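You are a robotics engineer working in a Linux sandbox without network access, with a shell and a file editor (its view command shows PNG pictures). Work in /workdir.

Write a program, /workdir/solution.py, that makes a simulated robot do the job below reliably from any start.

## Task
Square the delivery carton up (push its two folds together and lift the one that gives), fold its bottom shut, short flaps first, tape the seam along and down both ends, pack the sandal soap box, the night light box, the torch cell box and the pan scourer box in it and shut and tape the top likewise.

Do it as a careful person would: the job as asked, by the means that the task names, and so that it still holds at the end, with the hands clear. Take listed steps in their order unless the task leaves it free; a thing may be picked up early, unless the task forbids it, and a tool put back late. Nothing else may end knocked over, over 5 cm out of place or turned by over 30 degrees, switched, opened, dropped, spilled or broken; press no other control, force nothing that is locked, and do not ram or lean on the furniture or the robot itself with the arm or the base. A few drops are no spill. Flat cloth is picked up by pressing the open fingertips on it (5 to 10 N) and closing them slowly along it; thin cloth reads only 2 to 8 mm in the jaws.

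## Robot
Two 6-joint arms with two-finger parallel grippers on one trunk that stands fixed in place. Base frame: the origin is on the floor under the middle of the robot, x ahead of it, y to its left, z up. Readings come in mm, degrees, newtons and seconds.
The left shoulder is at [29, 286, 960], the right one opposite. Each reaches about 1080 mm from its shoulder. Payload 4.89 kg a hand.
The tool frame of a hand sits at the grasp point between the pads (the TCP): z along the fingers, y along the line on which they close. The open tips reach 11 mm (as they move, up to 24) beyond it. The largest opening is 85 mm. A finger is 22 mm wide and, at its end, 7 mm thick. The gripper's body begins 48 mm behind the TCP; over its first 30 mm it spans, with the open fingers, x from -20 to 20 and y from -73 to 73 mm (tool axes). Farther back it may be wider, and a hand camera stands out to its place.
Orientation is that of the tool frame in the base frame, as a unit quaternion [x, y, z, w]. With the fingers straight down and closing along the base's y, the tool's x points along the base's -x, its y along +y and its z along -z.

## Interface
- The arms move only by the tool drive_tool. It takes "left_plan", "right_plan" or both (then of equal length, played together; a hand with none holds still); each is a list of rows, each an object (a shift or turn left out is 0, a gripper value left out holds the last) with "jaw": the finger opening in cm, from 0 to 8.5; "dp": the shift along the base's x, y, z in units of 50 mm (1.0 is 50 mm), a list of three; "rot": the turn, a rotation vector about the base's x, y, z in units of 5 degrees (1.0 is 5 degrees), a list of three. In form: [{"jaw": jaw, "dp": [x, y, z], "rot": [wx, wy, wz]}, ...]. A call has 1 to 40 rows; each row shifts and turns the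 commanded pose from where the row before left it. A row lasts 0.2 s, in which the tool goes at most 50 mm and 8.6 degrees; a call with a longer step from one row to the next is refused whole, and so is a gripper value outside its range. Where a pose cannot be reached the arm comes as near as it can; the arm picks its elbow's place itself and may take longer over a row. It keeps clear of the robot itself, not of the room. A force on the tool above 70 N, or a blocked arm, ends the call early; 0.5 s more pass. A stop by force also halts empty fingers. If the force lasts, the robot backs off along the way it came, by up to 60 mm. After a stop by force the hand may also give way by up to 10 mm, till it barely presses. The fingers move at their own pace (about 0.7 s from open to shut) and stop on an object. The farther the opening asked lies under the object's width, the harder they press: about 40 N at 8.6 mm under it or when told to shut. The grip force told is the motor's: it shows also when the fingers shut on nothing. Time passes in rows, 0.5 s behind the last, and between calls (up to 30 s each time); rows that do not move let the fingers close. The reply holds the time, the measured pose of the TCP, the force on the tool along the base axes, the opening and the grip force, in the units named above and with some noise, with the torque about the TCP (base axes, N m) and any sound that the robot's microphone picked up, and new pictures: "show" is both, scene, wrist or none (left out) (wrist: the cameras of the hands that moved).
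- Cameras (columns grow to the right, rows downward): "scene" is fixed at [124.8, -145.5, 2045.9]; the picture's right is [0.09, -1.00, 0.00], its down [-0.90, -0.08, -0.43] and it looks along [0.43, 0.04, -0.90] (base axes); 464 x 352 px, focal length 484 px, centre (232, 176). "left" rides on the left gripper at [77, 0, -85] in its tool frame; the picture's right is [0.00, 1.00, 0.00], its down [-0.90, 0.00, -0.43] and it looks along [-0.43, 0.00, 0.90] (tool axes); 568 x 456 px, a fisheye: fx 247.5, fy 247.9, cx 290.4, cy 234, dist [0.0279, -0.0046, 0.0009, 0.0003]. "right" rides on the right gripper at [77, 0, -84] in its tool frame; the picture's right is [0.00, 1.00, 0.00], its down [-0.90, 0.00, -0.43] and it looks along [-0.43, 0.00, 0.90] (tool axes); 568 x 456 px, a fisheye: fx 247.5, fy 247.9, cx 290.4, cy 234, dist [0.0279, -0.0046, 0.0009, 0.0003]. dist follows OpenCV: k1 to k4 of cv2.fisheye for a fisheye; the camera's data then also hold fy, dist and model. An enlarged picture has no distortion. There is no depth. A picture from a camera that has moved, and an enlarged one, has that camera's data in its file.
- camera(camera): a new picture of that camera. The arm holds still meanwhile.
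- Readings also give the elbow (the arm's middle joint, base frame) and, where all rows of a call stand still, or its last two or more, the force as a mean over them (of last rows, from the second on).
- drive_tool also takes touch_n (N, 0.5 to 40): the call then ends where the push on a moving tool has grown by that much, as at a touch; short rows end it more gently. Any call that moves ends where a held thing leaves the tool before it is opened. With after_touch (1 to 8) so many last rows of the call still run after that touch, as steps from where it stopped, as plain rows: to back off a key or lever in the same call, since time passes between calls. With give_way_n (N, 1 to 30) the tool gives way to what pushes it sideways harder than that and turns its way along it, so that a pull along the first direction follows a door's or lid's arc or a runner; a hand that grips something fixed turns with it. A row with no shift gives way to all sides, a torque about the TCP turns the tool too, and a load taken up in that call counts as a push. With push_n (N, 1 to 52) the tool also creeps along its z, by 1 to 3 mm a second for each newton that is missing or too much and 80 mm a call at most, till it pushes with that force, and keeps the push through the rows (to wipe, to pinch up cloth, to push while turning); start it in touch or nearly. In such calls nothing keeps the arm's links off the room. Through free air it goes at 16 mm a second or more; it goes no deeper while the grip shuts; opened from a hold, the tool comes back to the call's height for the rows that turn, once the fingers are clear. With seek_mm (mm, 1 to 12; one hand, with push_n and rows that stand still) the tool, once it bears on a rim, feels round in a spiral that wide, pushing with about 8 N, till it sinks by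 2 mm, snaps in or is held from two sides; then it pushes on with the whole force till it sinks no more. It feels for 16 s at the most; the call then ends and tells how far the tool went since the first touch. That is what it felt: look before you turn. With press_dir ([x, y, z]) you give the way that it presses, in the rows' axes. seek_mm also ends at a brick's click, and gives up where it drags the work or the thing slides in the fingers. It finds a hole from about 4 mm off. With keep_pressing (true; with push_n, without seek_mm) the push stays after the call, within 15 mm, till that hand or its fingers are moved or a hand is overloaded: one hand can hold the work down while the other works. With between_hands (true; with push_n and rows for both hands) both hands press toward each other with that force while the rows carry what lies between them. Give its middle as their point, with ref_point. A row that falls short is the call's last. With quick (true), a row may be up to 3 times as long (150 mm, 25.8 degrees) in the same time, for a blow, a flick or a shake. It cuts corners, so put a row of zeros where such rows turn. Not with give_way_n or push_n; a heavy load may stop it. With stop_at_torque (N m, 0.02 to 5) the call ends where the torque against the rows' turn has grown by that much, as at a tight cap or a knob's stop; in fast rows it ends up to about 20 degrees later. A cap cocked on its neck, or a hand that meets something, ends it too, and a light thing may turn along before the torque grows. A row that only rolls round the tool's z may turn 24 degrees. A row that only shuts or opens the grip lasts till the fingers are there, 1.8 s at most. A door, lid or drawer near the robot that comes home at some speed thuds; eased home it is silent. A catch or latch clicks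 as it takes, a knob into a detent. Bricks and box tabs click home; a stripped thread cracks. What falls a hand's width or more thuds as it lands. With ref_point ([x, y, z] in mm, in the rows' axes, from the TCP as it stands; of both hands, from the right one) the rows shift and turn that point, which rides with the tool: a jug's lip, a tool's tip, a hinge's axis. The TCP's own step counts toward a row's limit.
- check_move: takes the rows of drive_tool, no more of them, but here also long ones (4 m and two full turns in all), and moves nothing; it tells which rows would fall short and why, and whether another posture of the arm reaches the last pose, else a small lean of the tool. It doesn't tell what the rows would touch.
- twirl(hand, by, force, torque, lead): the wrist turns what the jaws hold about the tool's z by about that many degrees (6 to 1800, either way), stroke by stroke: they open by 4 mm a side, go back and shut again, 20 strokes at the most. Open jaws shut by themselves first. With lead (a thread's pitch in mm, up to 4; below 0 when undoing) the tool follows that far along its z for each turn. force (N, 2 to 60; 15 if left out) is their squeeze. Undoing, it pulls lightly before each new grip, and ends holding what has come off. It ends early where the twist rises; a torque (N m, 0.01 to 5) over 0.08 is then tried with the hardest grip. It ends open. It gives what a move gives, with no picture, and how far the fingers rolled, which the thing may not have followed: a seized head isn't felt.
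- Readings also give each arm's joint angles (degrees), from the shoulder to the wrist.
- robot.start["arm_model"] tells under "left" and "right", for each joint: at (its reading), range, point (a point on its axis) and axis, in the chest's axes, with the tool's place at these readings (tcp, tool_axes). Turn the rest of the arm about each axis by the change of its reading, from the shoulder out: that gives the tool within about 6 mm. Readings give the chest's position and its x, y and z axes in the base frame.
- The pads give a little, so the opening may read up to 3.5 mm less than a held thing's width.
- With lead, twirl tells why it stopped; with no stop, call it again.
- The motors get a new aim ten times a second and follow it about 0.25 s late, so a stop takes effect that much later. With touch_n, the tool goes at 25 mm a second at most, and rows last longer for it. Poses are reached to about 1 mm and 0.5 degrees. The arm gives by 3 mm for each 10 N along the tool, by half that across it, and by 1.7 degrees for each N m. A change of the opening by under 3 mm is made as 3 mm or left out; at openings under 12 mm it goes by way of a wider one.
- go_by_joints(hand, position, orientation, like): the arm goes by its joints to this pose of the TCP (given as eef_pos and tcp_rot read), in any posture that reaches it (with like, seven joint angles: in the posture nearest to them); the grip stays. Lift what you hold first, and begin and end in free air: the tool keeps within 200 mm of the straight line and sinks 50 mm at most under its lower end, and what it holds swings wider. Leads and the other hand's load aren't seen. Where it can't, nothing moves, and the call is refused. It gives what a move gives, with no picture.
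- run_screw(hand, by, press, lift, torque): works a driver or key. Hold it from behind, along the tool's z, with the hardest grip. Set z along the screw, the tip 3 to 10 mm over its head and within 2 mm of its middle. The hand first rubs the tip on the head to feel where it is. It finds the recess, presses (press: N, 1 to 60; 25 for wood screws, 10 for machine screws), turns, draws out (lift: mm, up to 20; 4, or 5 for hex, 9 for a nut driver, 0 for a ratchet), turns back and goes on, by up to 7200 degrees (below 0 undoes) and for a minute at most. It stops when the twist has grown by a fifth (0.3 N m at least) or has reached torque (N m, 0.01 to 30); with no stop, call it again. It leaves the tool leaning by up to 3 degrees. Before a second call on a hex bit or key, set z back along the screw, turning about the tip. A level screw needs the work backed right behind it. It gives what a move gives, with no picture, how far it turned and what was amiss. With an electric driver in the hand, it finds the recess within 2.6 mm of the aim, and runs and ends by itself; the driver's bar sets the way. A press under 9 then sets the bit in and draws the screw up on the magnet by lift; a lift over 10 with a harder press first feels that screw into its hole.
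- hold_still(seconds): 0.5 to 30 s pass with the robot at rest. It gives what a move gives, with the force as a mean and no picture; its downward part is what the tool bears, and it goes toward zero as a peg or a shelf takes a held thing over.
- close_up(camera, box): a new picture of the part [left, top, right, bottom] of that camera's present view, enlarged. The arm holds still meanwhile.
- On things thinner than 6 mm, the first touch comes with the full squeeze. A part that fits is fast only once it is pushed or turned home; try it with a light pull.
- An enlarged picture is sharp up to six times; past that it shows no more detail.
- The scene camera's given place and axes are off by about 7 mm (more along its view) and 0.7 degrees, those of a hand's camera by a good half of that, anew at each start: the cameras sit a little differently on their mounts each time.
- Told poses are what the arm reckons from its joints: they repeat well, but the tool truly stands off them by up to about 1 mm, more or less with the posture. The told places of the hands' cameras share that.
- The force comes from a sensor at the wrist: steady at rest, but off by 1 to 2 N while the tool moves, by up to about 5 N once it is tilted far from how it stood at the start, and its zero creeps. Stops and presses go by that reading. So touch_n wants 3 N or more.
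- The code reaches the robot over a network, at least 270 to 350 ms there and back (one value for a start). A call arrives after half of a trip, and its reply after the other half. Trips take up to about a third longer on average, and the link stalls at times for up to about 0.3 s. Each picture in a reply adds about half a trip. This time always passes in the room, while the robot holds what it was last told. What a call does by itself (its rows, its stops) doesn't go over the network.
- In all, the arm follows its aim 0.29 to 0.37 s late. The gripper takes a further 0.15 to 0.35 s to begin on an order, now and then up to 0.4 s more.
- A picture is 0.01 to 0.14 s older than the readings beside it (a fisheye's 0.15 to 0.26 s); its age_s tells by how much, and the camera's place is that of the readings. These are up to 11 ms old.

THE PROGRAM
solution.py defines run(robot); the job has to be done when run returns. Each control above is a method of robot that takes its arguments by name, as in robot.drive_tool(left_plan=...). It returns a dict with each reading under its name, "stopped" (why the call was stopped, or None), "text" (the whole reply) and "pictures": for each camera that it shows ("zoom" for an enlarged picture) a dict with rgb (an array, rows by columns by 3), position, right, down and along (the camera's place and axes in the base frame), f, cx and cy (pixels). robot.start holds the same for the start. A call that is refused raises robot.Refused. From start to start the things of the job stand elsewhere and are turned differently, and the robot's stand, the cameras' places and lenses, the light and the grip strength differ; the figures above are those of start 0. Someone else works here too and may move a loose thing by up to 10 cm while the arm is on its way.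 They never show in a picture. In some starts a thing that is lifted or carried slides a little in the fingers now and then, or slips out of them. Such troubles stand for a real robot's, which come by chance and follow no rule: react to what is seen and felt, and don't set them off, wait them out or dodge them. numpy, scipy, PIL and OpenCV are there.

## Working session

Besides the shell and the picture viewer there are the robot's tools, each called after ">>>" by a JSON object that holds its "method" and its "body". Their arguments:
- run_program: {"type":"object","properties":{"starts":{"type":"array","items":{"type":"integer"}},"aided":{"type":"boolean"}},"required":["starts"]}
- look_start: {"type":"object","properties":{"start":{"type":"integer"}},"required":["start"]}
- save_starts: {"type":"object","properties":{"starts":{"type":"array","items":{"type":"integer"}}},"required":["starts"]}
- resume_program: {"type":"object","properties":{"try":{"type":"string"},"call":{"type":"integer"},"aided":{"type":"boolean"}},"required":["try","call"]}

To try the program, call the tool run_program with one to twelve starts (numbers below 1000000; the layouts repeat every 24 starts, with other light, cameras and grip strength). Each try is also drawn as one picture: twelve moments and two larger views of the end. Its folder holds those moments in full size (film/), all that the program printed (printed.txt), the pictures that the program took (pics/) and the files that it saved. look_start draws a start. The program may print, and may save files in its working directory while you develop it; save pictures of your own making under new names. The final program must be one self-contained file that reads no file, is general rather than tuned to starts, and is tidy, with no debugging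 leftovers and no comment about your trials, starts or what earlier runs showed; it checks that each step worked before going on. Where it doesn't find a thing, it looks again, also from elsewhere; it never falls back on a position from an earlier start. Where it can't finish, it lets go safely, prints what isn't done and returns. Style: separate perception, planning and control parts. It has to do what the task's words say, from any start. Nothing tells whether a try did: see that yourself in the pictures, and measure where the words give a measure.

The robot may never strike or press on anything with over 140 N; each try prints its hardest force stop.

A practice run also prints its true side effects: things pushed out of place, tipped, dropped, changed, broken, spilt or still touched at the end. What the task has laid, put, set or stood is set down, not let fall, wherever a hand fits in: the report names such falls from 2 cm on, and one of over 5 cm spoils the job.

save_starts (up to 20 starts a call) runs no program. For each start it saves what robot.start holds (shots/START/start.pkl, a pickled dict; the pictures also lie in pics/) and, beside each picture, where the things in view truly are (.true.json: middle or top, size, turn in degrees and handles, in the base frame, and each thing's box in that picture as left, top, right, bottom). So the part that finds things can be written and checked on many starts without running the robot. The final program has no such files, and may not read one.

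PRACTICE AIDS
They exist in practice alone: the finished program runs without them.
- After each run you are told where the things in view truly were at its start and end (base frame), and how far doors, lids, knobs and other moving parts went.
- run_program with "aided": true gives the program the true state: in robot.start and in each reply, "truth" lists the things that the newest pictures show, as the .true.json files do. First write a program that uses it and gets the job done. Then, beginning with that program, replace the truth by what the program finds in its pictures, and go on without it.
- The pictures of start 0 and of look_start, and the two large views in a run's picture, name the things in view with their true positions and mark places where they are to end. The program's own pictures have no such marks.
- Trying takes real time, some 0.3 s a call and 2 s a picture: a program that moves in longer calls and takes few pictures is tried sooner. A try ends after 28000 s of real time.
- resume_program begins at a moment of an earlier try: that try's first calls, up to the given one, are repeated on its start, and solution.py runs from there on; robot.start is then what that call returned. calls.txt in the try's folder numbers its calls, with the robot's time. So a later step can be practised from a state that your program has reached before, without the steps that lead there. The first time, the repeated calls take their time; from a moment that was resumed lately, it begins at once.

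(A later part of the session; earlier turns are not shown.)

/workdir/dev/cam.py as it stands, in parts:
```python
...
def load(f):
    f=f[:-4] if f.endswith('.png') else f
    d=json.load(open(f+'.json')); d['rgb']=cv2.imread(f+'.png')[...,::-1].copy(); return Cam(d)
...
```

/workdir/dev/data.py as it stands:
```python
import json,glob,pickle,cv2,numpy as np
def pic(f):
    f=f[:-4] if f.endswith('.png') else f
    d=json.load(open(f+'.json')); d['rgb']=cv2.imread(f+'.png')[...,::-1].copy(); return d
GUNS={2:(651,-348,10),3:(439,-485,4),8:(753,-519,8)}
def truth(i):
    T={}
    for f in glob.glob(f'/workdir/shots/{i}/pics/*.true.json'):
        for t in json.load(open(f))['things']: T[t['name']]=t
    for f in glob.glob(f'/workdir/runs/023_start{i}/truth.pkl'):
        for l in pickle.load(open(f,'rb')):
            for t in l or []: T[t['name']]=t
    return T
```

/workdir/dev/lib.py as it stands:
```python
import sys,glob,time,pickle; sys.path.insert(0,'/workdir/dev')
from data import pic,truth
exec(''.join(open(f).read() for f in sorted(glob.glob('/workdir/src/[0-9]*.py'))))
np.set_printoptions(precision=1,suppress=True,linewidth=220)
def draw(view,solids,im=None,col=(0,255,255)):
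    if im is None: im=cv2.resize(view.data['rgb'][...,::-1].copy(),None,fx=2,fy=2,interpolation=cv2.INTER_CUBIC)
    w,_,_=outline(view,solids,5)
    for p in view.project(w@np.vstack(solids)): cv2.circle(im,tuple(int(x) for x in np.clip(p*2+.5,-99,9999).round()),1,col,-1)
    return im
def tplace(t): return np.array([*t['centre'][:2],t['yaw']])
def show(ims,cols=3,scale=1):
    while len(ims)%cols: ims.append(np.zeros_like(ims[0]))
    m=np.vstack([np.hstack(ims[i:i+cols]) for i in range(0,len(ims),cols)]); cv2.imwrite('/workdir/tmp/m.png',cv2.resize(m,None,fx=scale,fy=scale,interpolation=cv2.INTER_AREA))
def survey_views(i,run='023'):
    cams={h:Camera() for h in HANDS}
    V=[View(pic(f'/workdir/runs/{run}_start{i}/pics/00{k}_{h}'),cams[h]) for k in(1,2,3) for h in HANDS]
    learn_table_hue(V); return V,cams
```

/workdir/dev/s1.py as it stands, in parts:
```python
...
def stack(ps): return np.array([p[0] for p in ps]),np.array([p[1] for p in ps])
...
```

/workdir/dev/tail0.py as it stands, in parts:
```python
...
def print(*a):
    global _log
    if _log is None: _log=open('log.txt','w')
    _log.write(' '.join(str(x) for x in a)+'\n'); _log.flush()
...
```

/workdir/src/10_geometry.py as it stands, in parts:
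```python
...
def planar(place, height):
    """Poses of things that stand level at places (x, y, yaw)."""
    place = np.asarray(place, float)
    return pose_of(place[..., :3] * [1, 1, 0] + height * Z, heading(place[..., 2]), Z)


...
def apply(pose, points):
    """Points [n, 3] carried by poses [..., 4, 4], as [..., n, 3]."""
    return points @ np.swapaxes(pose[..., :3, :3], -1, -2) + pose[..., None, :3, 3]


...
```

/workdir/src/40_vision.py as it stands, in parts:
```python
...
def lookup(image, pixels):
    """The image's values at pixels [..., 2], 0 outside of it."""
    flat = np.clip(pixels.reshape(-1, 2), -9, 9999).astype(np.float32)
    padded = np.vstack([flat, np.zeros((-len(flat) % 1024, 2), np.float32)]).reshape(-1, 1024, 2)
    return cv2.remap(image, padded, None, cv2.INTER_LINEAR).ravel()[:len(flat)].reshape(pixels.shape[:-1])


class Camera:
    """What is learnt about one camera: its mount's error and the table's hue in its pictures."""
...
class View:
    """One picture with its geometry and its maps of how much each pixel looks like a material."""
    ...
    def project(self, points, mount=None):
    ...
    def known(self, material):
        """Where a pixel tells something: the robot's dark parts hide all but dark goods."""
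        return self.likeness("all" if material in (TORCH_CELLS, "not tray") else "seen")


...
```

```bash
cd /workdir && cat dev/e7.py dev/e8.py dev/e9.py dev/e10.py dev/e11.py dev/e12.py dev/p1.py dev/s1.py dev/mock.py dev/tail0.py dev/last.sh dev/mont.py; cat shots/1/pics/000_scene.true.json | head -c 3000
```

```text
def run(robot):
    b=Bot(robot); b.look('start')
    if 'delivery carton' in b.T: o,u,v=centre(b)
    else: o,u,v=np.array([516.5,-248,0]),-Y,X
    top=o+Z*913
    at=lambda f,dz=0,out=0:{h:[(lambda w:(w[0]+Z*dz-n*out,w[1],w[2]))(flap_pose(top-n*112,n,f,52,10))] for h,n in(('left',u),('right',-u))}
    b.go(**cat([at(f) for f in range(70,141,10)]),step=12,show='scene'); b.rep('140',True)
    for f in(146,152):
        b.go(**at(f),step=3,show='scene'); b.rep(f'{f}',True)
    b.go(**cat([at(f) for f in np.linspace(140,70,5)]),step=20,show='scene'); b.rep('free',True)
    b.go(**cat([at(f) for f in np.linspace(80,152,7)]),step=12,show='scene'); b.rep('152',True)
    robot.hold_still(seconds=10)
    b.go(**cat([at(f) for f in np.linspace(140,60,6)]+[at(60,110,20)]),step=20,show='scene'); b.rep('free',True)
    o,u,v=centre(b)
    long_flaps(b,o+Z*917,u,v,8)
    if 'delivery carton' in b.T: o,u,v=centre(b)
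    top=o+Z*917
    G=turn(Z,25); g=np.array([412,-658,769.])
    p=g+G@GRIP_P; R=G@GRIP_R
    D=lambda az: frame(-Z,x=[cosd(az),sind(az),0])
    q=np.array([520,-560,1100.])
    b.go(right=[(q,D(270)),(q,D(150)),(p+Z*150,D(25),45),(p+Z*80,R)],left=[straddle(top,u,-20,90)])
    b.go(right=[(p,R)],left=[straddle(top,u,-20,4)],step=6,show='scene'); b.rep('at',True)
    for h in(0,-3,-6):
        b.go(left=[straddle(top,u,-20,h)],step=3,show='scene'); b.rep(f'h{h}',True)
    b.go(right=[(None,None,0)]*5); b.rep('grip')
    b.go(right=[(p+Z*100,R)],step=15); b.rep('lift')
    q=np.array([520,-560,1100.])
    b.go(right=[(q,R),(q,D(25)),(q,D(150)),(q,D(270))]); 
    m=-u
    c=top-m*(114+12+30)-Z*45
    b.go(right=[gunpose(c+Z*60-m*30,m,0),gunpose(c,m,0)],show='both'); b.rep('ready',True)
def run(robot):
    b=Bot(robot); u=np.array([cosd(-97),sind(-97),0]); v=np.cross(Z,u); m=-u
    top=np.array([517,-252,918.7])
    T=Tape(b,top,m,np.array([1.1,0.6,-3.3]))
    b.go(left=[(b.cmd['left'][0]-Z*10,None)],step=3)
    T.go('near',[(-135,-50,-15)],step=20); T.go('press',[(-117,-50,-15)])
    T.go('up',[(-117,-3,-15)])
    T.go('corner',[(-118,6,-12),(-116,12,-9),(-111,14,-5),(-105,11,0)],step=3)
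    T.go('top',[(-80,10,0)]); T.go('top',[(-45,10,0)],show='both'); b.rep('',True)
    b.go(left=[straddle(top,u,-20,30)],step=8,show='scene'); T.rp('off'); b.rep('',True)
    b.go(left=[straddle(top,u,-90,30),straddle(top,u,-90,-10)],step=15,show='scene'); T.rp('on'); b.rep('',True)
    T.go('top',[(20,10,10)],step=8)
    b.go(left=[straddle(top,u,-90,30),(np.array([450,250,1050]),None)],step=30,show='scene'); T.rp('off'); b.rep('',True)
    T.go('top',[(100,10,45)],step=8,show='both'); b.rep('',True)
    T.go('corner',[(116,10,50),(124,7,55),(128,0,58)],step=3)
    T.go('down',[(128,-25,58)],show='scene'); b.rep('',True)
    T.go('down',[(128,-50,58)],show='both'); b.rep('',True)
    robot.close_up(camera='scene',box=[130,100,350,280])
    for l in(45,35,25,15):
        T.go(f'tip{l}',[(129+max(0,40-l)*0.25,-50,l)],show='scene'); b.rep('',True)
    robot.camera(camera='right')
def run(robot):
    b=Bot(robot); u=np.array([cosd(-97),sind(-97),0]); v=np.cross(Z,u); m=-u
    top=np.array([517,-252,918.7])
    T=Tape(b,top,m,np.array([1.1,0.6,-3.3]))
    def z(): robot.close_up(camera='right',box=[170,0,400,150])
    z()
    for h in(25,60,120):
        T.go(f'lift{h}',[(-45,h,0)]); z()
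    print(b.last['text'])
    T.go('down',[(-45,20,0),(-45,10,0)]); T.go('roll',[(-25,10,0)]); z()
    T.go('back',[(-55,10,0)])
    for l in(-25,-38,-46,-52,-58):
        T.go(f'tip{l}',[(-55,9,l)]); z()
    T.go('off',[(-55,60,-30)]); z()
    T.go('wall',[(-150,60,-25),(-150,-55,-25)],step=20); z()
    T.go('wall',[(-130,-55,-25)])
    T.go('press',[(-130,-55,-25)]*1,push_n=7,press_dir=list(m)); print(b.last['text'])
    T.go('up',[(-117,-35,-25)]); z()
def run(robot):
    b=Bot(robot); D=lambda az: frame(-Z,x=[cosd(az),sind(az),0])
    b.go(left=[(b.cmd['left'][0]*[1,1,0]+Z*1150,None),([520,150,1150],None)],right=[(b.cmd['right'][0]*[1,1,0]+Z*1150,None),([520,-450,1150],None)],show='both')
    for t in b.last['truth']:
        if t['name'] in('delivery carton','carton leaflet','red tape gun','picking tray'): print(t)
    # trunk probes with left arm
    for x,y in((0,0),(100,-100),(160,-100),(220,-100),(280,-100)):
        p=b.cmd['left'][0]; rows=[{'dp':list((np.array([x,y,1200.])-p)/50)}]+[{'dp':[0,0,-0.4]}]*24
        r=robot.check_move(left_plan=rows); print(x,y,r['text'][:330].replace('\n',' | '))
    c=b.T['delivery carton']; u=np.array([cosd(c['yaw']),sind(c['yaw']),0]); v=np.cross(Z,u); o=np.array(c['centre'])*[1,1,0]+u*75
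    b.go(left=[(o+Y*150+Z*1050,D(90))],right=[(o-Y*150+Z*1050,D(270))],show='both')
    b.go(right=[(np.array([450,-250,1100.]),frame([-.7,0,-.7],x=[-.7,0,.7])@np.diag([1,1,1]))],left=[([520,250,1100],None)],show='wrist') if 0 else None
    b.go(left=[(o+Y*150+Z*1000,D(150))],right=[(o-Y*150+Z*1000,D(210))],show='both')
    def at(dz,sh=0*X,a=0):
        Q=turn(Z,a); return {'left':[(o+sh+Q@(-u*120)+Z*(753+18.5+dz),Q@frame(-Z,x=-u if u[1]<-.5 else Y),60)],'right':[(o+sh+Q@(u*120)+Z*(753+18.5+dz),Q@frame(-Z,x=u if u[1]<-.5 else -Y),60)]}
    b.go(**at(120)); b.go(**at(10)); b.go(**at(-4),step=3,show='scene'); b.rep('press',True)
    sh=u*40 if u[1]<-.5 else -u*30
    b.go(**at(-4,sh),step=5,show='scene'); b.rep('drag',True)
    b.go(**cat([at(-4,sh,a) for a in range(-5,-26,-5)]),step=6,show='scene'); b.rep('turn',True)
    b.go(**at(100,sh,-25),show='scene'); b.rep('up',True)
def run(robot):
    b=Bot(robot); u=-Y; v=X; top=np.array([516.5,-246,917])
    def at(f,dz=0,out=0,r=58):
        o={}
        for h,n,s in(('left',v,-u),('right',-v,u)):
            e=Z*cosd(f)+n*sind(f); k=n*cosd(f)-Z*sind(f)
            R=frame(-Z*cosd(28)-s*sind(28),x=s)
            o[h]=[tip(top-n*76.5+r*e+k*(9*cosd(f)+5*sind(-f))-s*10+Z*dz+n*out,R,0)]
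        return o
    a=at(0,80,15)
    b.go(left=roll_to(b,'left',a['left'][0][0]-u*60,90),right=roll_to(b,'right',a['right'][0][0]+u*60,270))
    b.go(**cat([a,at(0,0,12)]),show='scene'); b.rep('ready',True)
    for f in(-10,-20,-35,-50):
        b.go(**cat([at(f+5),at(f)]),step=5,touch_n=20,show='scene'); b.rep(f'{f}',True)
        if b.last['stopped']: break
    robot.hold_still(seconds=3)
    b.go(**cat([at(-20),at(0,0,10),at(0,80,10)]),step=20,show='both'); b.rep('free',True)
def run(robot):
    b=Bot(robot); D=lambda az: frame(-Z,x=[cosd(az),sind(az),0]); TT=[robot.start.get('truth')]
    def keep(): TT.append(b.last.get('truth')); pickle.dump(TT,open('truth.pkl','wb'))
    b.go(left=[(b.cmd['left'][0]*[1,1,0]+Z*1150,None),([560,120,1150],D(180))],right=[(b.cmd['right'][0]*[1,1,0]+Z*1150,None),([560,-440,1150],D(180))],step=48,show='both'); keep()
    b.go(left=[([580,0,1080],D(90))],right=[([580,-340,1080],D(270))],show='wrist'); keep()
    b.go(left=[([580,0,1080],D(170)),([580,0,1080],D(250))],right=[([580,-360,1080],D(190)),([580,-360,1080],D(110))],show='wrist'); keep()
    t=b.T['picking tray']; g=b.T['red tape gun']
    a=(t['yaw']-90)%180+90
    gx=np.array([cosd(g['yaw']),sind(g['yaw']),0]); G=np.column_stack([gx,np.cross(Z,gx),Z]); h=np.array(g['handles'][0])
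    p=h+G@GRIP_P; R=G@GRIP_R
    c=np.array(t['centre'])*[1,1,0]; c[0]=min(c[0],760)
    b.go(left=[(c+Z*1080,D(a)),(c+Z*880,D(a))],right=[(p*[1,1,0]-gx*60+Z*1080,D(g['yaw']+35)),(p-gx*60+Z*120,R)],show='wrist'); keep()
    b.rep('end')
import pickle,re
exec(''.join(open('/workdir/src/'+f).read() for f in('00_head.py','10_geometry.py','20_robot.py')))
np.set_printoptions(precision=0,suppress=True,linewidth=200)
out=pickle.load(open('runs/024_start12/probe.pkl','rb'))
LINKS=[(0,1,62,60,6),(2,3,52,42,8),(3,4,42,42,3),(5,6,42,42,3)]
def hb(j):
    o=[(0,0,-k,41) for k in(258,205,165,125)]+[(0,0,-75,25),(80,0,-98,19),(55,0,-112,10),(-38,0,-100,20)]
    for s in(-1,1): o+=[(0,s*(j/2+3),tip_length(j)-8,10),(0,s*(j/2+5),-10,11),(0,s*(j/2+15),-32,15),(0,s*(42+j/7),-65,19)]
    return np.array(o,float)
def balls(Q):
    P,pts=forward_kinematics('right',Q); C=[];r=[]
    for a,b,ra,rb,n in LINKS:
        for t in np.linspace(0,1,n): C.append(pts[:,a]*(1-t)+pts[:,b]*t); r.append(ra+(rb-ra)*t)
    h=hb(85); return np.concatenate([np.stack(C,1),apply(P,h[:,:3])],1),np.r_[r,h[:,3]]
def gap(Ca,ra,Cb,rb): return (np.linalg.norm(Ca[:,:,None]-Cb[:,None],axis=-1)-ra[:,None]-rb).min((1,2))
def cats(Q):
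    C,r=balls(Q); D=C[:,9:]; d=r[9:]
    plate=(np.linalg.norm(np.maximum(np.stack([D[...,0]-175,abs(D[...,1])-540,D[...,2]-797],-1),0),axis=-1)-d).min(1)
    col=(np.hypot(np.hypot(D[...,0]-60,D[...,1]+420),np.maximum(D[...,2]-965,0))-65-d).min(1)
    up=gap(C[:,:4],r[:4],C[:,14:],r[14:]); fore=gap(C[:,6:13],r[6:13],C[:,22:],r[22:])
    return np.stack([plate,col,up,fore],1)
OK=[];BAD=[]
for Q,t in out:
    c=cats(Q); m=re.search(r'row (\d+): ([^;]*)',t)
    if m:
        k=int(re.search(r'row (\d+)',t).group(1))-1; OK.append(c[:k]); BAD.append((c[k],Q[k],m.group(2),c[k-1]))
    else: OK.append(c)
OK=np.vstack(OK); print('ok low',np.sort(OK,0)[[0,3,10,30,100]])
import collections; print(collections.Counter(b[2] for b in BAD))
for k in range(4): print(k,np.sort([b[0][k] for b in BAD if b[0].argmin()==k])[::-1][:40])
for b in BAD:
    if b[0].min()>14: 
        C,r=balls(b[1][None]); print(b[0],b[1],C[0,13],C[0,19],C[0,29],b[2][:25])
exec(open('/workdir/dev/base0.py').read()); exec(open('/workdir/dev/vk.py').read()); exec(open('/workdir/dev/st0.py').read())
import sys
st=pickle.load(open('/workdir/shots/1/start.pkl','rb'))
for h in('left','right'):
    print(vik(h,np.array(st[h+'_eef_pos']),Rot.from_quat(st[h+'_tcp_rot']).as_matrix())[0],st[h+'_joint angles'])
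ROLLER=np.array([234,-35,-1.5]); GP=np.array([40,0,3.])
GB=np.array([(-40,0,0,20),(0,0,0,20),(60,0,0,20),(130,23,0,58),(180,-10,0,35),(225,-28,0,32)],float)
def setup(g):
    GR=frame([cosd(g),0,-sind(g)],x=[sind(g),0,cosd(g)])
    loc=np.vstack([hand_balls(22),np.c_[(GB[:,:3]-GP)@GR,GB[:,3]]])
    def gp(c,m,lean):
        gx=-Z*cosd(lean)-m*sind(lean); gz=np.cross(Z,m); G=np.column_stack([gx,np.cross(gz,gx),gz])
        return c+G@(GP-ROLLER),G@GR
    return gp,loc
def stack(ps): return np.array([p[0] for p in ps]),np.array([p[1] for p in ps])
def evalc(top,az,g,l0):
    gp,loc=setup(g); m=np.array([cosd(az),sind(az),0]); s=np.cross(Z,m)
    A=[gp(top+m*a+Z*h,m,l) for a,h,l in((-135,-55,l0),(-125,10,l0),(-60,12,l0))]
    B=[gp(top+m*a+Z*h,m,l) for a,h,l in((100,12,50),(126,0,52),(126,-55,52),(130,-55,20))]
    q,sl,C,r=balls('right',*stack(A+B),loc); right=min(sl.min(),selfgap(C,r).min())
    ca=[(a,t,sg) for a in(40,70,95) for t in(0,15,30,45) for sg in(1,-1)]
    P=[tip(top+m*a+Z*11*sind(t),frame(-Z*cosd(t)-m*sind(t),x=m*sg),70) for a,t,sg in ca]
    q,sl,CL,rl=balls('left',*stack(P),hand_balls(70))
    sa=np.minimum.reduce([sl,selfgap(CL,rl),gap(CL[:,None],rl,C[None,:3],r).min(1)])
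    cb=[(a,b,t,z) for a in(-70,0) for b in(-50,0) for t in(20,35,50) for z in range(0,360,30)]
    P=[]
    for a,b,t,z in cb:
        d=np.array([cosd(z),sind(z),0]); P.append(tip(top+m*a+s*b+Z*8,frame(-Z*cosd(t)-d*sind(t),x=d),20))
    q,sl,CL,rl=balls('left',*stack(P),hand_balls(20))
    sb=np.minimum.reduce([sl,selfgap(CL,rl),gap(CL[:,None],rl,C[None,3:],r).min(1)])
    return right,sa.max(),sb.max(),ca[sa.argmax()],cb[sb.argmax()]
if __name__=='__main__':
  for g in(45,):
    for c in((400,-260),(480,-240),(600,-240),(730,-240)):
        print('g',g,c)
        for az in range(75,286,15):
            o=''
            for zt in(918,843):
                r=max((evalc(np.array([*c,zt],float),az,g,l0)+(l0,) for l0 in(-15,10)),key=lambda r:min(r[:3]))
                o+=f'   {r[0]:5.0f}{r[1]:5.0f}{r[2]:5.0f} {r[3]}{r[4]} {r[5]}'.replace(', ',',').ljust(52)
            print(az,o)
import sys,os
exec(open('/workdir/dev/base0.py').read()); exec(open('/workdir/dev/kin.py').read())
def spheres(arm,q,w):
    p,R,P,A=arm.fk(q); out=[]
    def cap(a,b,r,n):
        for t in np.linspace(0,1,n): out.append(np.r_[a+(b-a)*t,r])
    cap(P[1],P[2]-A[2]*((P[2]-P[1])@A[2]),60,8)
    cap(P[2],P[3],48,9); cap(P[3],P[4],45,4); cap(P[4],p-R[:,2]*242,42,4)
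    cap(p-R[:,2]*270,p-R[:,2]*125,40,6)
    T=lambda x,y,z,r: out.append(np.r_[p+R@[x,y,z],r])
    for s in(-1,1):
        T(0,s*(w/2+3),8,10);T(0,s*(w/2+5),-10,11);T(0,s*(w/2+15),-32,15);T(0,s*(42+w/7),-65,19)
    T(0,0,-75,25);T(80,0,-98,19);T(55,0,-112,10);T(-38,0,-100,20)
    return np.array(out)
class Mock:
    class Refused(Exception): pass
    def __init__(s,st,verbose=True):
        s.start=st; s.A=arms(st); s.q={h:s.A[h].q0.copy() for h in s.A}; s.w={h:85. for h in s.A}; s.n=0; s.t=0
        s.c={h:(np.array(st[h+'_eef_pos'],float),Rot.from_quat(st[h+'_tcp_rot']).as_matrix()) for h in s.A}; s.verbose=verbose
    def reply(s):
        d={'stopped':None,'text':'','time_s':round(s.t,1),'pictures':{},'truth':[]}
        for h in s.A:
            d[h+'_eef_pos']=list(s.c[h][0]); d[h+'_tcp_rot']=list(Rot.from_matrix(s.c[h][1]).as_quat()); d[h+'_ft_force']=[0.,0,0]; d[h+'_moment']=[0,0,0]; d[h+'_width']=s.w[h]
            d[h+'_joint angles']=list(np.insert(s.q[h],2,0))
        return d
    def drive_tool(s,left_plan=None,right_plan=None,**kw):
        pl={h:v for h,v in(('left',left_plan),('right',right_plan)) if v}; s.n+=1
        Q={h:[] for h in pl}; gap=1e9; low=1e9; bad=''
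        for i in range(len(next(iter(pl.values())))):
            for h,v in pl.items():
                r=v[i]; p,R=s.c[h]; p=p+np.array(r.get('dp',[0,0,0]))*50; R=Rot.from_rotvec(np.radians(np.array(r.get('rot',[0,0,0]))*5.)).as_matrix()@R
                s.c[h]=(p,R); s.w[h]=r.get('jaw',s.w[h]/10)*10
                q=s.A[h].ik(p,R,s.q[h])
                if q is None: bad+=f' NOIK-{h}'; q=s.q[h]
                if ((q<s.A[h].lim[:,0])|(q>s.A[h].lim[:,1])).any() and 'LIM' not in bad: bad+=f' LIM-{h}'
                s.q[h]=q; Q[h].append(q)
            a,b=[spheres(s.A[h],s.q[h],s.w[h]) for h in('left','right')]
            gap=min(gap,(np.linalg.norm(a[:,None,:3]-b[None,:,:3],axis=2)-a[:,None,3]-b[None,:,3]).min())
            low=min(low,min((x[:25+6,2]-x[:25+6,3]).min() for x in(a,b))-740); s.t+=.2
        s.t+=.9
        o=f'{s.n:3d} gap{gap:.0f} low{low:.0f}'
        for h,v in Q.items():
            v=np.array(v); o+=f" {h[0]}{np.round(v[-1]).astype(int).tolist()} q5min{np.abs(v[:,4]).min():.0f}"
        if s.verbose or bad: print(o.replace(', ',','),bad[:40])
        return s.reply()
    def hold_still(s,seconds): s.n+=1; s.t+=seconds; return s.reply()
    def camera(s,**k): s.n+=1; return s.reply()
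    close_up=camera
if __name__=='__main__':
    ns={}; exec(open('/workdir/solution.py').read(),ns); ns['print']=lambda *a:None
    ns['run'](Mock(pickle.load(open(f'/workdir/shots/{sys.argv[1]}/start.pkl','rb'))))
_run=run
_log=None
def print(*a):
    global _log
    if _log is None: _log=open('log.txt','w')
    _log.write(' '.join(str(x) for x in a)+'\n'); _log.flush()
def run(robot):
    try: _run(robot)
    except Done: print('ABORTED')
#!/bin/bash
d=$(ls -d /workdir/runs/* | tail -1); echo $d; cat $(find $d -name log.txt) | head -${1:-100} | cut -c1-${2:-220}
import sys,cv2,numpy as np,os
def mont(files,out,cols=3,h=456,labels=True):
    ims=[]
    for f in files:
        rot=f.endswith('@'); f=f.rstrip('@')
        im=cv2.imread(f)
        if rot: im=im[::-1,::-1].copy()
        s=h/im.shape[0]; im=cv2.resize(im,None,fx=s,fy=s,interpolation=cv2.INTER_CUBIC if s>1 else cv2.INTER_AREA)
        if labels: cv2.putText(im,os.path.basename(f)[:-4],(3,14),0,0.45,(0,255,255),1)
        ims.append(im)
    w=max(i.shape[1] for i in ims)
    ims=[np.pad(i,((0,h-i.shape[0]),(0,w-i.shape[1]),(0,0))) for i in ims]
    while len(ims)%cols: ims.append(np.zeros_like(ims[0]))
    cv2.imwrite(out,np.vstack([np.hstack(ims[i:i+cols]) for i in range(0,len(ims),cols)]))
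if __name__=='__main__':
    mont(sys.argv[3:],'/workdir/tmp/m.png',int(sys.argv[1]),int(sys.argv[2]))
{"time_s": 0.0, "things": [{"name": "delivery carton", "centre": [514.0, -161.0, 742.0], "size": [220.0, 101.0, 4.0], "yaw": -90.0, "tilt": 0, "foot_top_z": [740.0, 743.0]}, {"name": "sandal soap box", "centre": [696.0, 161.0, 760.0], "size": [85.0, 52.0, 32.0], "yaw": 111.0, "tilt": 0, "foot_top_z": [744.0, 776.0], "box": [97, 101, 138, 139]}, {"name": "delivery carton inside", "top": [469.0, -161.0, 818.0], "size": [208.0, 138.0], "yaw": -90.0}, {"name": "night light box", "centre": [624.0, 129.0, 762.0], "size": [118.0, 42.0, 36.0], "yaw": 106.0, "tilt": 0, "foot_top_z": [744.0, 780.0], "box": [99, 128, 157, 166]}, {"name": "torch cell box", "centre": [547.0, 112.0, 758.0], "size": [104.0, 52.0, 28.0], "yaw": 110.0, "tilt": 0, "foot_top_z": [744.0, 772.0], "box": [108, 159, 162, 200]}, {"name": "pan scourer box", "centre": [476.0, 80.0, 763.0], "size": [95.0, 50.0, 38.0], "yaw": 105.0, "tilt": 0, "foot_top_z": [744.0, 782.0], "box": [123, 189, 174, 228]}, {"name": "picking tray", "centre": [586.0, 121.0, 747.0], "size": [160.0, 320.0, 14.0], "yaw": 108.0, "tilt": 0, "foot_top_z": [740.0, 754.0], "box": [84, 97, 188, 242]}, {"name": "delivery carton back top flap", "centre": [602.0, -311.0, 751.0], "handles": [[632.0, -311.0, 751.0]], "moves": "turns", "axis": [0.0, 1.0, 0.0], "pivot": [564.0, -311.0, 751.0], "now": 0.0, "shut_open": [90.0, 0.0], "box": [274, 133, 371, 167]}, {"name": "carton leaflet", "centre": [856.0, -277.0, 873.0], "size": [420.0, 193.0, 265.0], "yaw": -94.0, "tilt": 0, "foot_top_z": [740.0, 1005.0], "box": [209, 0, 389, 95]}, {"name": "delivery carton back wall", "centre": [514.0, -311.0, 751.0], "moves": "turns", "axis": [-1.0, 0.0, 0.0], "pivot":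 [513.0, -421.0, 749.0], "now": 178.0, "shut_open": [90.0, 0.0], "box": [275, 163, 380, 211]}, {"name": "delivery carton front top flap", "centre": [603.0, -161.0, 742.0], "handles": [[633.0, -161.0, 742.0]], "moves": "turns", "axis": [0.0, -1.0, 0.0], "pivot": [565.0, -161.0, 742.0], "now": 0.0, "shut_open": [90.0, 0.0], "box": [209, 138, 277, 169]}, {"name": "delivery carton left top flap", "centre": [599.0, -126.0, 748.0], "handles": [[629.0, -126.0, 748.0]], "moves": "turns", "axis": [0.0, 1.0, -0.03], "pivot": [561.0, -126.0, 748.0], "now": 0.0, "shut_open": [90.0, 0.0], "box": [209, 138, 274, 172]}, {"name": "delivery carton back bottom flap", "centre": [425.0, -311.0, 751.0], "handles": [[395.0, -346.0, 751.0]], "moves": "turns", "axis": [0.0, -1.0, 0.0], "pivot": [463.0, -311.0, 751.0], "now": 0.0, "shut_open": [90.0, 0.0], "box": [281, 206, 384, 245]}, {"name": "delivery carton left wall", "centre": [514.0, -126.0, 748.0], "moves": "turns", "axis": [-1.0, 0.0, 0.0], "pivot": [514.0, -201.0, 749.0], "now": 2.0, "shut_open": [90.0, 0.0], "box": [209, 169, 279, 213]}, {"name": "red tape gun", "centre": [490.0, -603.0, 769.0], "size": [307.0, 125.0, 58.0], "yaw": 25.0, "tilt": 0, "foot_top_z": [740.0, 798.0], "handles": [[412.0, -658.0, 769.0]], "box": [420, 117, 464, 212]},
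```

View /workdir/start0/pics/000_scene.png

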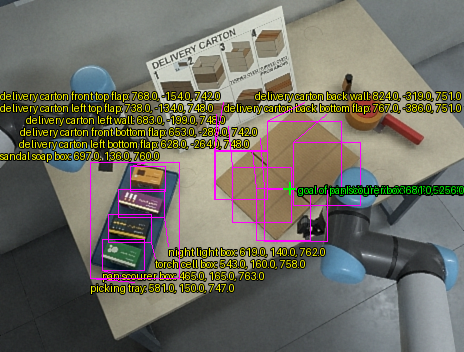

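```bash
cd /workdir && python3 dev/mont.py 4 300 runs/023_start{1,4,8}/pics/00{0_scene,1_left,2_left,2_right}.png; ls runs/023_start1/pics | head -30; python3 - <<'E'
import sys; sys.path.insert(0,'dev')
from data import *
for i in range(24):
    T=truth(i); f=lambda n:(str([int(x) for x in T[n]['centre'][:2]]+[int(T[n]['yaw'])]) if n in T else '-').ljust(20)
    print(i,f('delivery carton'),f('carton leaflet'),f('picking tray'),f('red tape gun'),f('pan scourer box'),f('sandal soap box'))
E
```

```text
000_left.json
000_left.png
000_right.json
000_right.png
000_scene.json
000_scene.png
001_left.json
001_left.png
001_right.json
001_right.png
001_scene.json
001_scene.png
002_left.json
002_left.png
002_right.json
002_right.png
003_left.json
003_left.png
003_right.json
003_right.png
005_left.json
005_left.png
005_right.json
005_right.png
0 [710, -222, -40]     -                    [581, 150, 81]       -                    [465, 165, 78]       [697, 136, 84]      
1 [514, -161, -90]     [856, -277, -94]     [586, 121, 108]      [490, -603, 25]      [476, 80, 105]       [696, 161, 111]     
2 [484, 43, -80]       [826, 93, -69]       [424, 358, -95]      [651, -348, 10]      [541, 351, -98]      [307, 364, -92]     
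3 [401, -95, -107]     [737, -134, -105]    [393, 243, -8]       [439, -485, 4]       [406, 360, -11]      [380, 127, -5]      
4 [718, -150, -57]     -                    [670, 120, 86]       -                    [553, 123, 83]       [787, 117, 89]      
5 [696, -109, -82]     -                    [739, 124, -106]     [656, -486, 16]      [853, 95, -109]      [626, 153, -103]    
6 [544, -167, -79]     [909, -177, -87]     [534, 121, -59]      [636, -568, 16]      [633, 184, -62]      [436, 57, -56]      
7 [471, -167, -70]     [824, -210, -98]     [509, 137, 74]       [486, -561, 24]      [395, 165, 71]       [622, 108, 77]      
8 [613, -119, -73]     [953, -54, -84]      [552, 133, 104]      [753, -519, 8]       [440, 101, 101]      [665, 165, 107]     
9 [764, -180, -53]     -                    [609, 111, -75]      -                    [721, 146, -78]      [497, 77, -72]      
10 [386, -193, -104]    [730, -215, -85]     [460, 163, 157]      [432, -570, -6]      [417, 54, 154]       [502, 272, 160]     
11 [777, -182, -78]     -                    [758, 139, 119]      [894, -506, 31]      [658, 78, 116]       [858, 200, 122]     
12 [794, -150, -90]     -                    [831, 145, 91]       [880, -577, 19]      [714, 139, 88]       [948, 150, 94]      
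13 [366, -288, 3]       [745, -292, -91]     [483, 83, 169]       [432, -586, 17]      [465, -33, 166]      [502, 198, 172]     
14 [624, -208, -65]     -                    [678, 141, 136]      -                    [600, 54, 133]       [756, 228, 139]     
15 [431, -146, -93]     [767, -260, -100]    [525, 151, -73]      [438, -504, 10]      [636, 188, -76]      [414, 113, -70]     
16 -                    -                    [655, 83, 39]        -                    [578, 171, 36]       [732, -6, 42]       
17 [410, -218, -97]     [786, -281, -91]     [504, 104, -54]      [464, -641, -16]     [597, 175, -57]      [411, 32, -51]      
18 [718, -164, -54]     -                    [713, 133, 85]       [853, -559, 24]      [596, 139, 82]       [830, 127, 88]      
19 [785, -168, -64]     -                    [562, 78, 12]        -                    [534, 192, 9]        [590, -36, 15]      
20 [462, -214, -102]    [767, -309, -98]     [529, 128, 40]       -                    [451, 216, 37]       [607, 41, 43]       
21 -                    [936, -373, -114]    [785, 91, -29]       [495, -583, 3]       [839, 195, -32]      [731, -13, -26]     
22 [802, -177, -75]     -                    [746, 159, 100]      [936, -507, 21]      [632, 135, 97]       [861, 182, 103]     
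23 [596, -126, -112]    [891, -335, -108]    [692, 106, 88]       -                    [575, 105, 85]       [809, 107, 91]      
```

View /workdir/tmp/m.png

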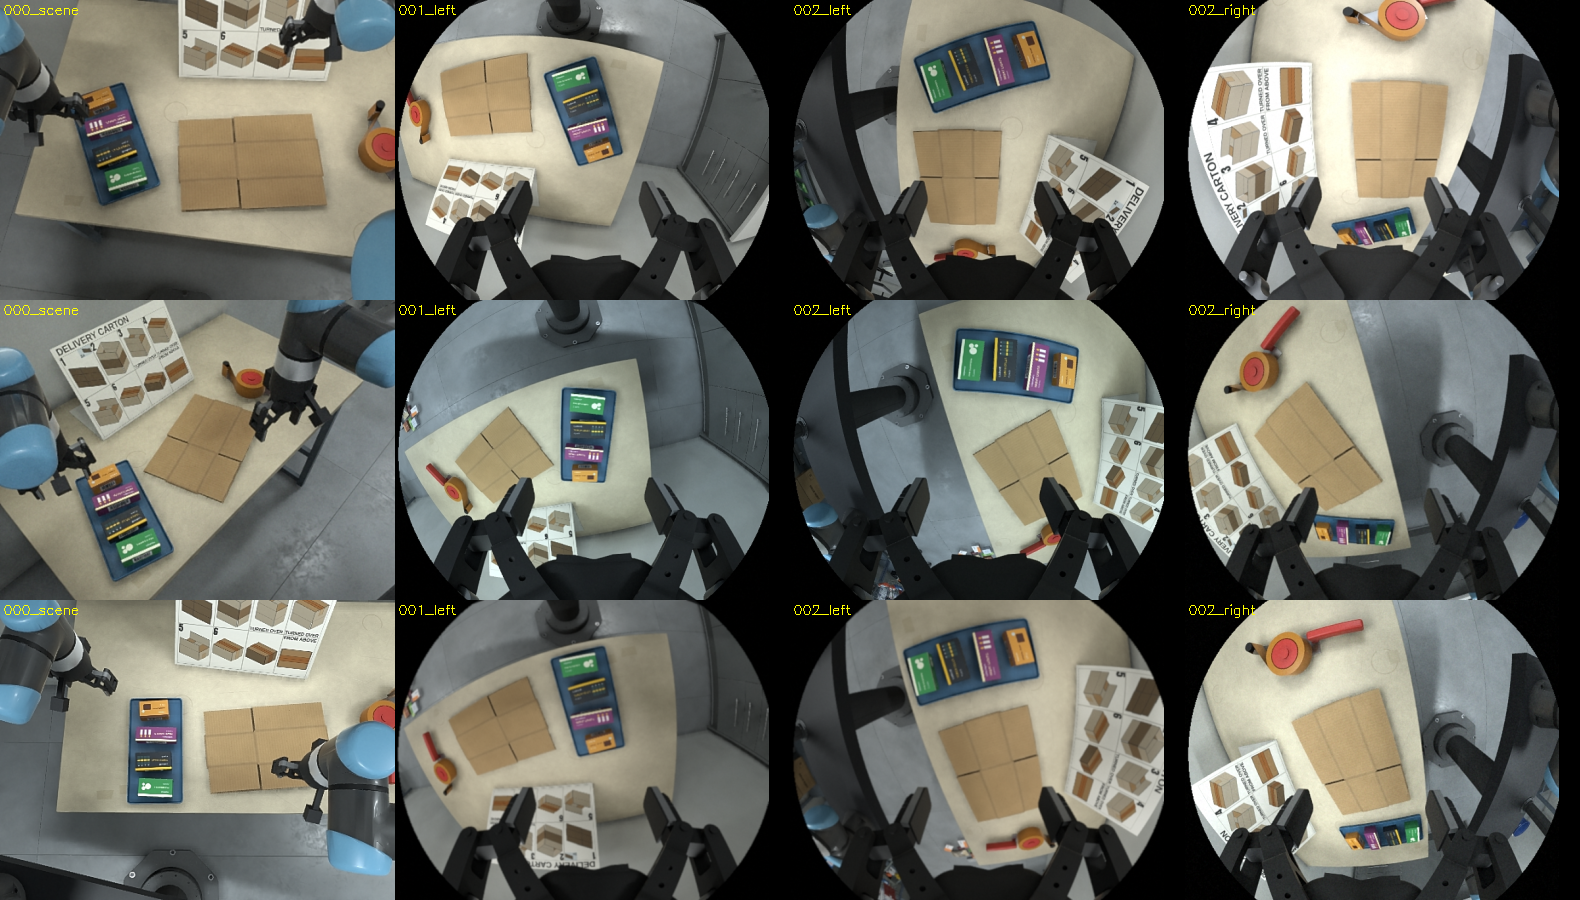

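```bash
cd /workdir && cat > tmp/a.py <<'E'
exec(open('dev/lib.py').read())
ims=[]
for i in (1,8):
    V,cams=survey_views(i); T=truth(i); P=planar(tplace(T['carton leaflet']),740)
    V.append(View(pic(f'runs/023_start{i}/pics/001_scene'),Camera()))
    def face(y0,y1):
        a,t=np.meshgrid(np.arange(-240,240,1.),np.linspace(1.1,-0.1,360)); return apply(P,np.stack([a,y0+(y1-y0)*t,265*t],-1).reshape(-1,3)).reshape(360,480,3)
    def cost(y0,y1):
        G=face(y0,y1)[40:320:3,40:440:3]; L=np.array([lookup(v.light,v.project(G)) for v in V]); K=np.array([cv2.erode(lookup(v.known('card'),v.project(G)),np.ones((1,1))) for v in V])
        m=(L*K).sum(0)/(K.sum(0)+1e-3); return ((L-m)**2*K).sum()/K.sum()
    best=min(((cost(a,b),a,b) for a in range(-110,-40,6) for b in range(-20,120,6))); print(i,best)
    G=face(*best[1:])
    for v in (V[3],V[4],V[6]):
        px=v.project(G).astype(np.float32); ims.append(cv2.remap(v.data['rgb'][...,::-1].copy(),px,None,cv2.INTER_LINEAR))
show(ims,3)
E
python3 tmp/a.py
```

```text
1 (np.float32(0.020440575), -98, 52)
8 (np.float32(0.023001116), -110, 64)
```

View /workdir/tmp/m.png

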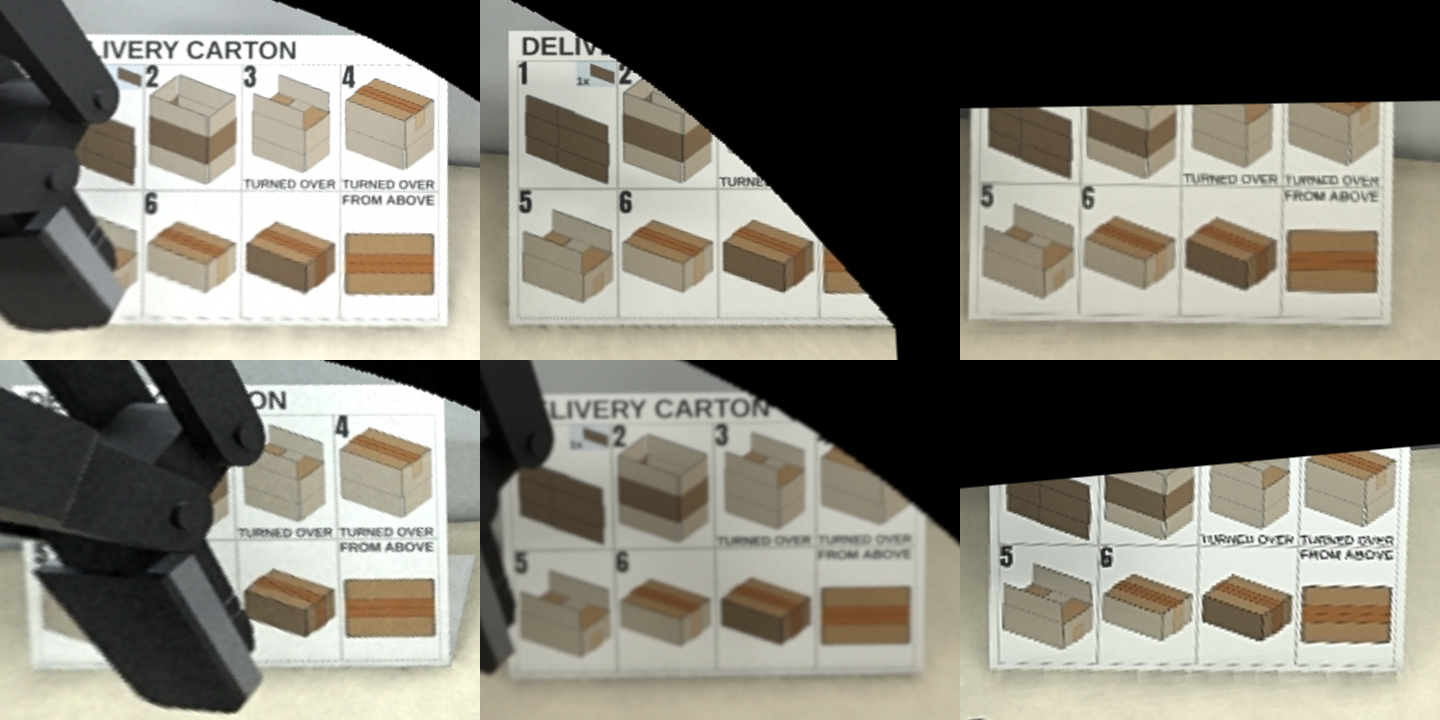

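```bash
cd /workdir && ls runs/017_start1/pics | grep png | tail -8 | tr '\n' ' '; ls runs/019_start1/pics | grep png | tr '\n' ' '; ls runs/022_start1/pics | grep png | tr '\n' ' '; python3 - <<'E'
import pickle
for i in range(0,24,3):
    s=pickle.load(open(f'shots/{i}/start.pkl','rb')); print(i,s['chest position'],s['left_eef_pos'],s['right_eef_pos'],s['left_joint angles'])
print(s.keys())
E
```

```text
058_scene.png 060_scene.png 064_scene.png 065_scene.png 066_scene.png 067_scene.png 073_right.png 073_scene.png 079_right.png 079_scene.png 087_right.png 087_scene.png 088_scene.png 089_scene.png 091_scene.png 092_right.png 092_scene.png 094_scene.png 095_right.png 095_scene.png 096_zoom.png 097_scene.png 098_scene.png 099_scene.png 100_scene.png 101_right.png 027_scene.png 030_scene.png 031_scene.png 032_scene.png 033_scene.png 034_scene.png 036_left.png 036_right.png 036_scene.png 0 [-0.0, 0.1, 959.9] [640.5, 148.4, 1016.8] [490.8, -346.2, 982.0] [13.0, 20.3, 0.0, 84.5, 104.9, 90.0, 13.0]
3 [0.1, 0.0, 960.1] [622.3, 373.9, 1010.7] [545.3, -129.5, 1078.3] [-9.1, 10.3, 0.0, 98.3, 108.7, 90.0, -9.1]
6 [0.1, -0.0, 960.0] [545.2, 128.9, 1024.3] [665.6, -398.0, 1067.0] [17.2, 10.0, 0.0, 96.6, 106.6, 90.0, 17.2]
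9 [0.1, 0.1, 959.9] [545.5, 128.1, 1010.7] [625.6, -363.8, 1077.7] [17.3, 10.7, 0.0, 97.9, 108.5, 89.9, 17.2]
12 [-0.1, -0.1, 960.1] [609.8, 207.8, 1027.3] [694.2, -381.7, 1067.0] [8.0, 13.1, 0.0, 92.4, 105.5, 90.0, 8.0]
15 [0.1, -0.1, 960.1] [722.1, 298.4, 996.1] [592.6, -237.0, 1024.3] [-1.1, 25.5, 0.0, 80.1, 105.4, 90.0, -1.2]
18 [0.1, -0.1, 959.9] [583.4, 197.8, 1033.6] [578.6, -361.5, 986.0] [9.4, 10.1, 0.0, 95.1, 105.2, 90.0, 9.4]
21 [0.1, -0.0, 959.9] [597.6, 130.8, 1056.0] [596.1, -294.0, 1049.5] [15.6, 15.1, 0.0, 85.6, 100.6, 90.0, 15.6]
dict_keys(['stopped', 'text', 'time_s', 'left_eef_pos', 'left_tcp_rot', 'left_ft_force', 'left_moment', 'left_width', 'left_finger_force', 'left_joint angles', 'left_elbow', 'right_eef_pos', 'right_tcp_rot', 'right_ft_force', 'right_moment', 'right_width', 'right_finger_force', 'right_joint angles', 'right_elbow', 'chest position', 'chest axes', 'pictures', 'arm_model'])
```

```bash
cd /workdir && python3 dev/mont.py 3 456 runs/019_start1/pics/0{87_right,92_right,95_right,96_zoom}.png runs/022_start1/pics/036_{left,right}.png
```

```text
(no output)
```

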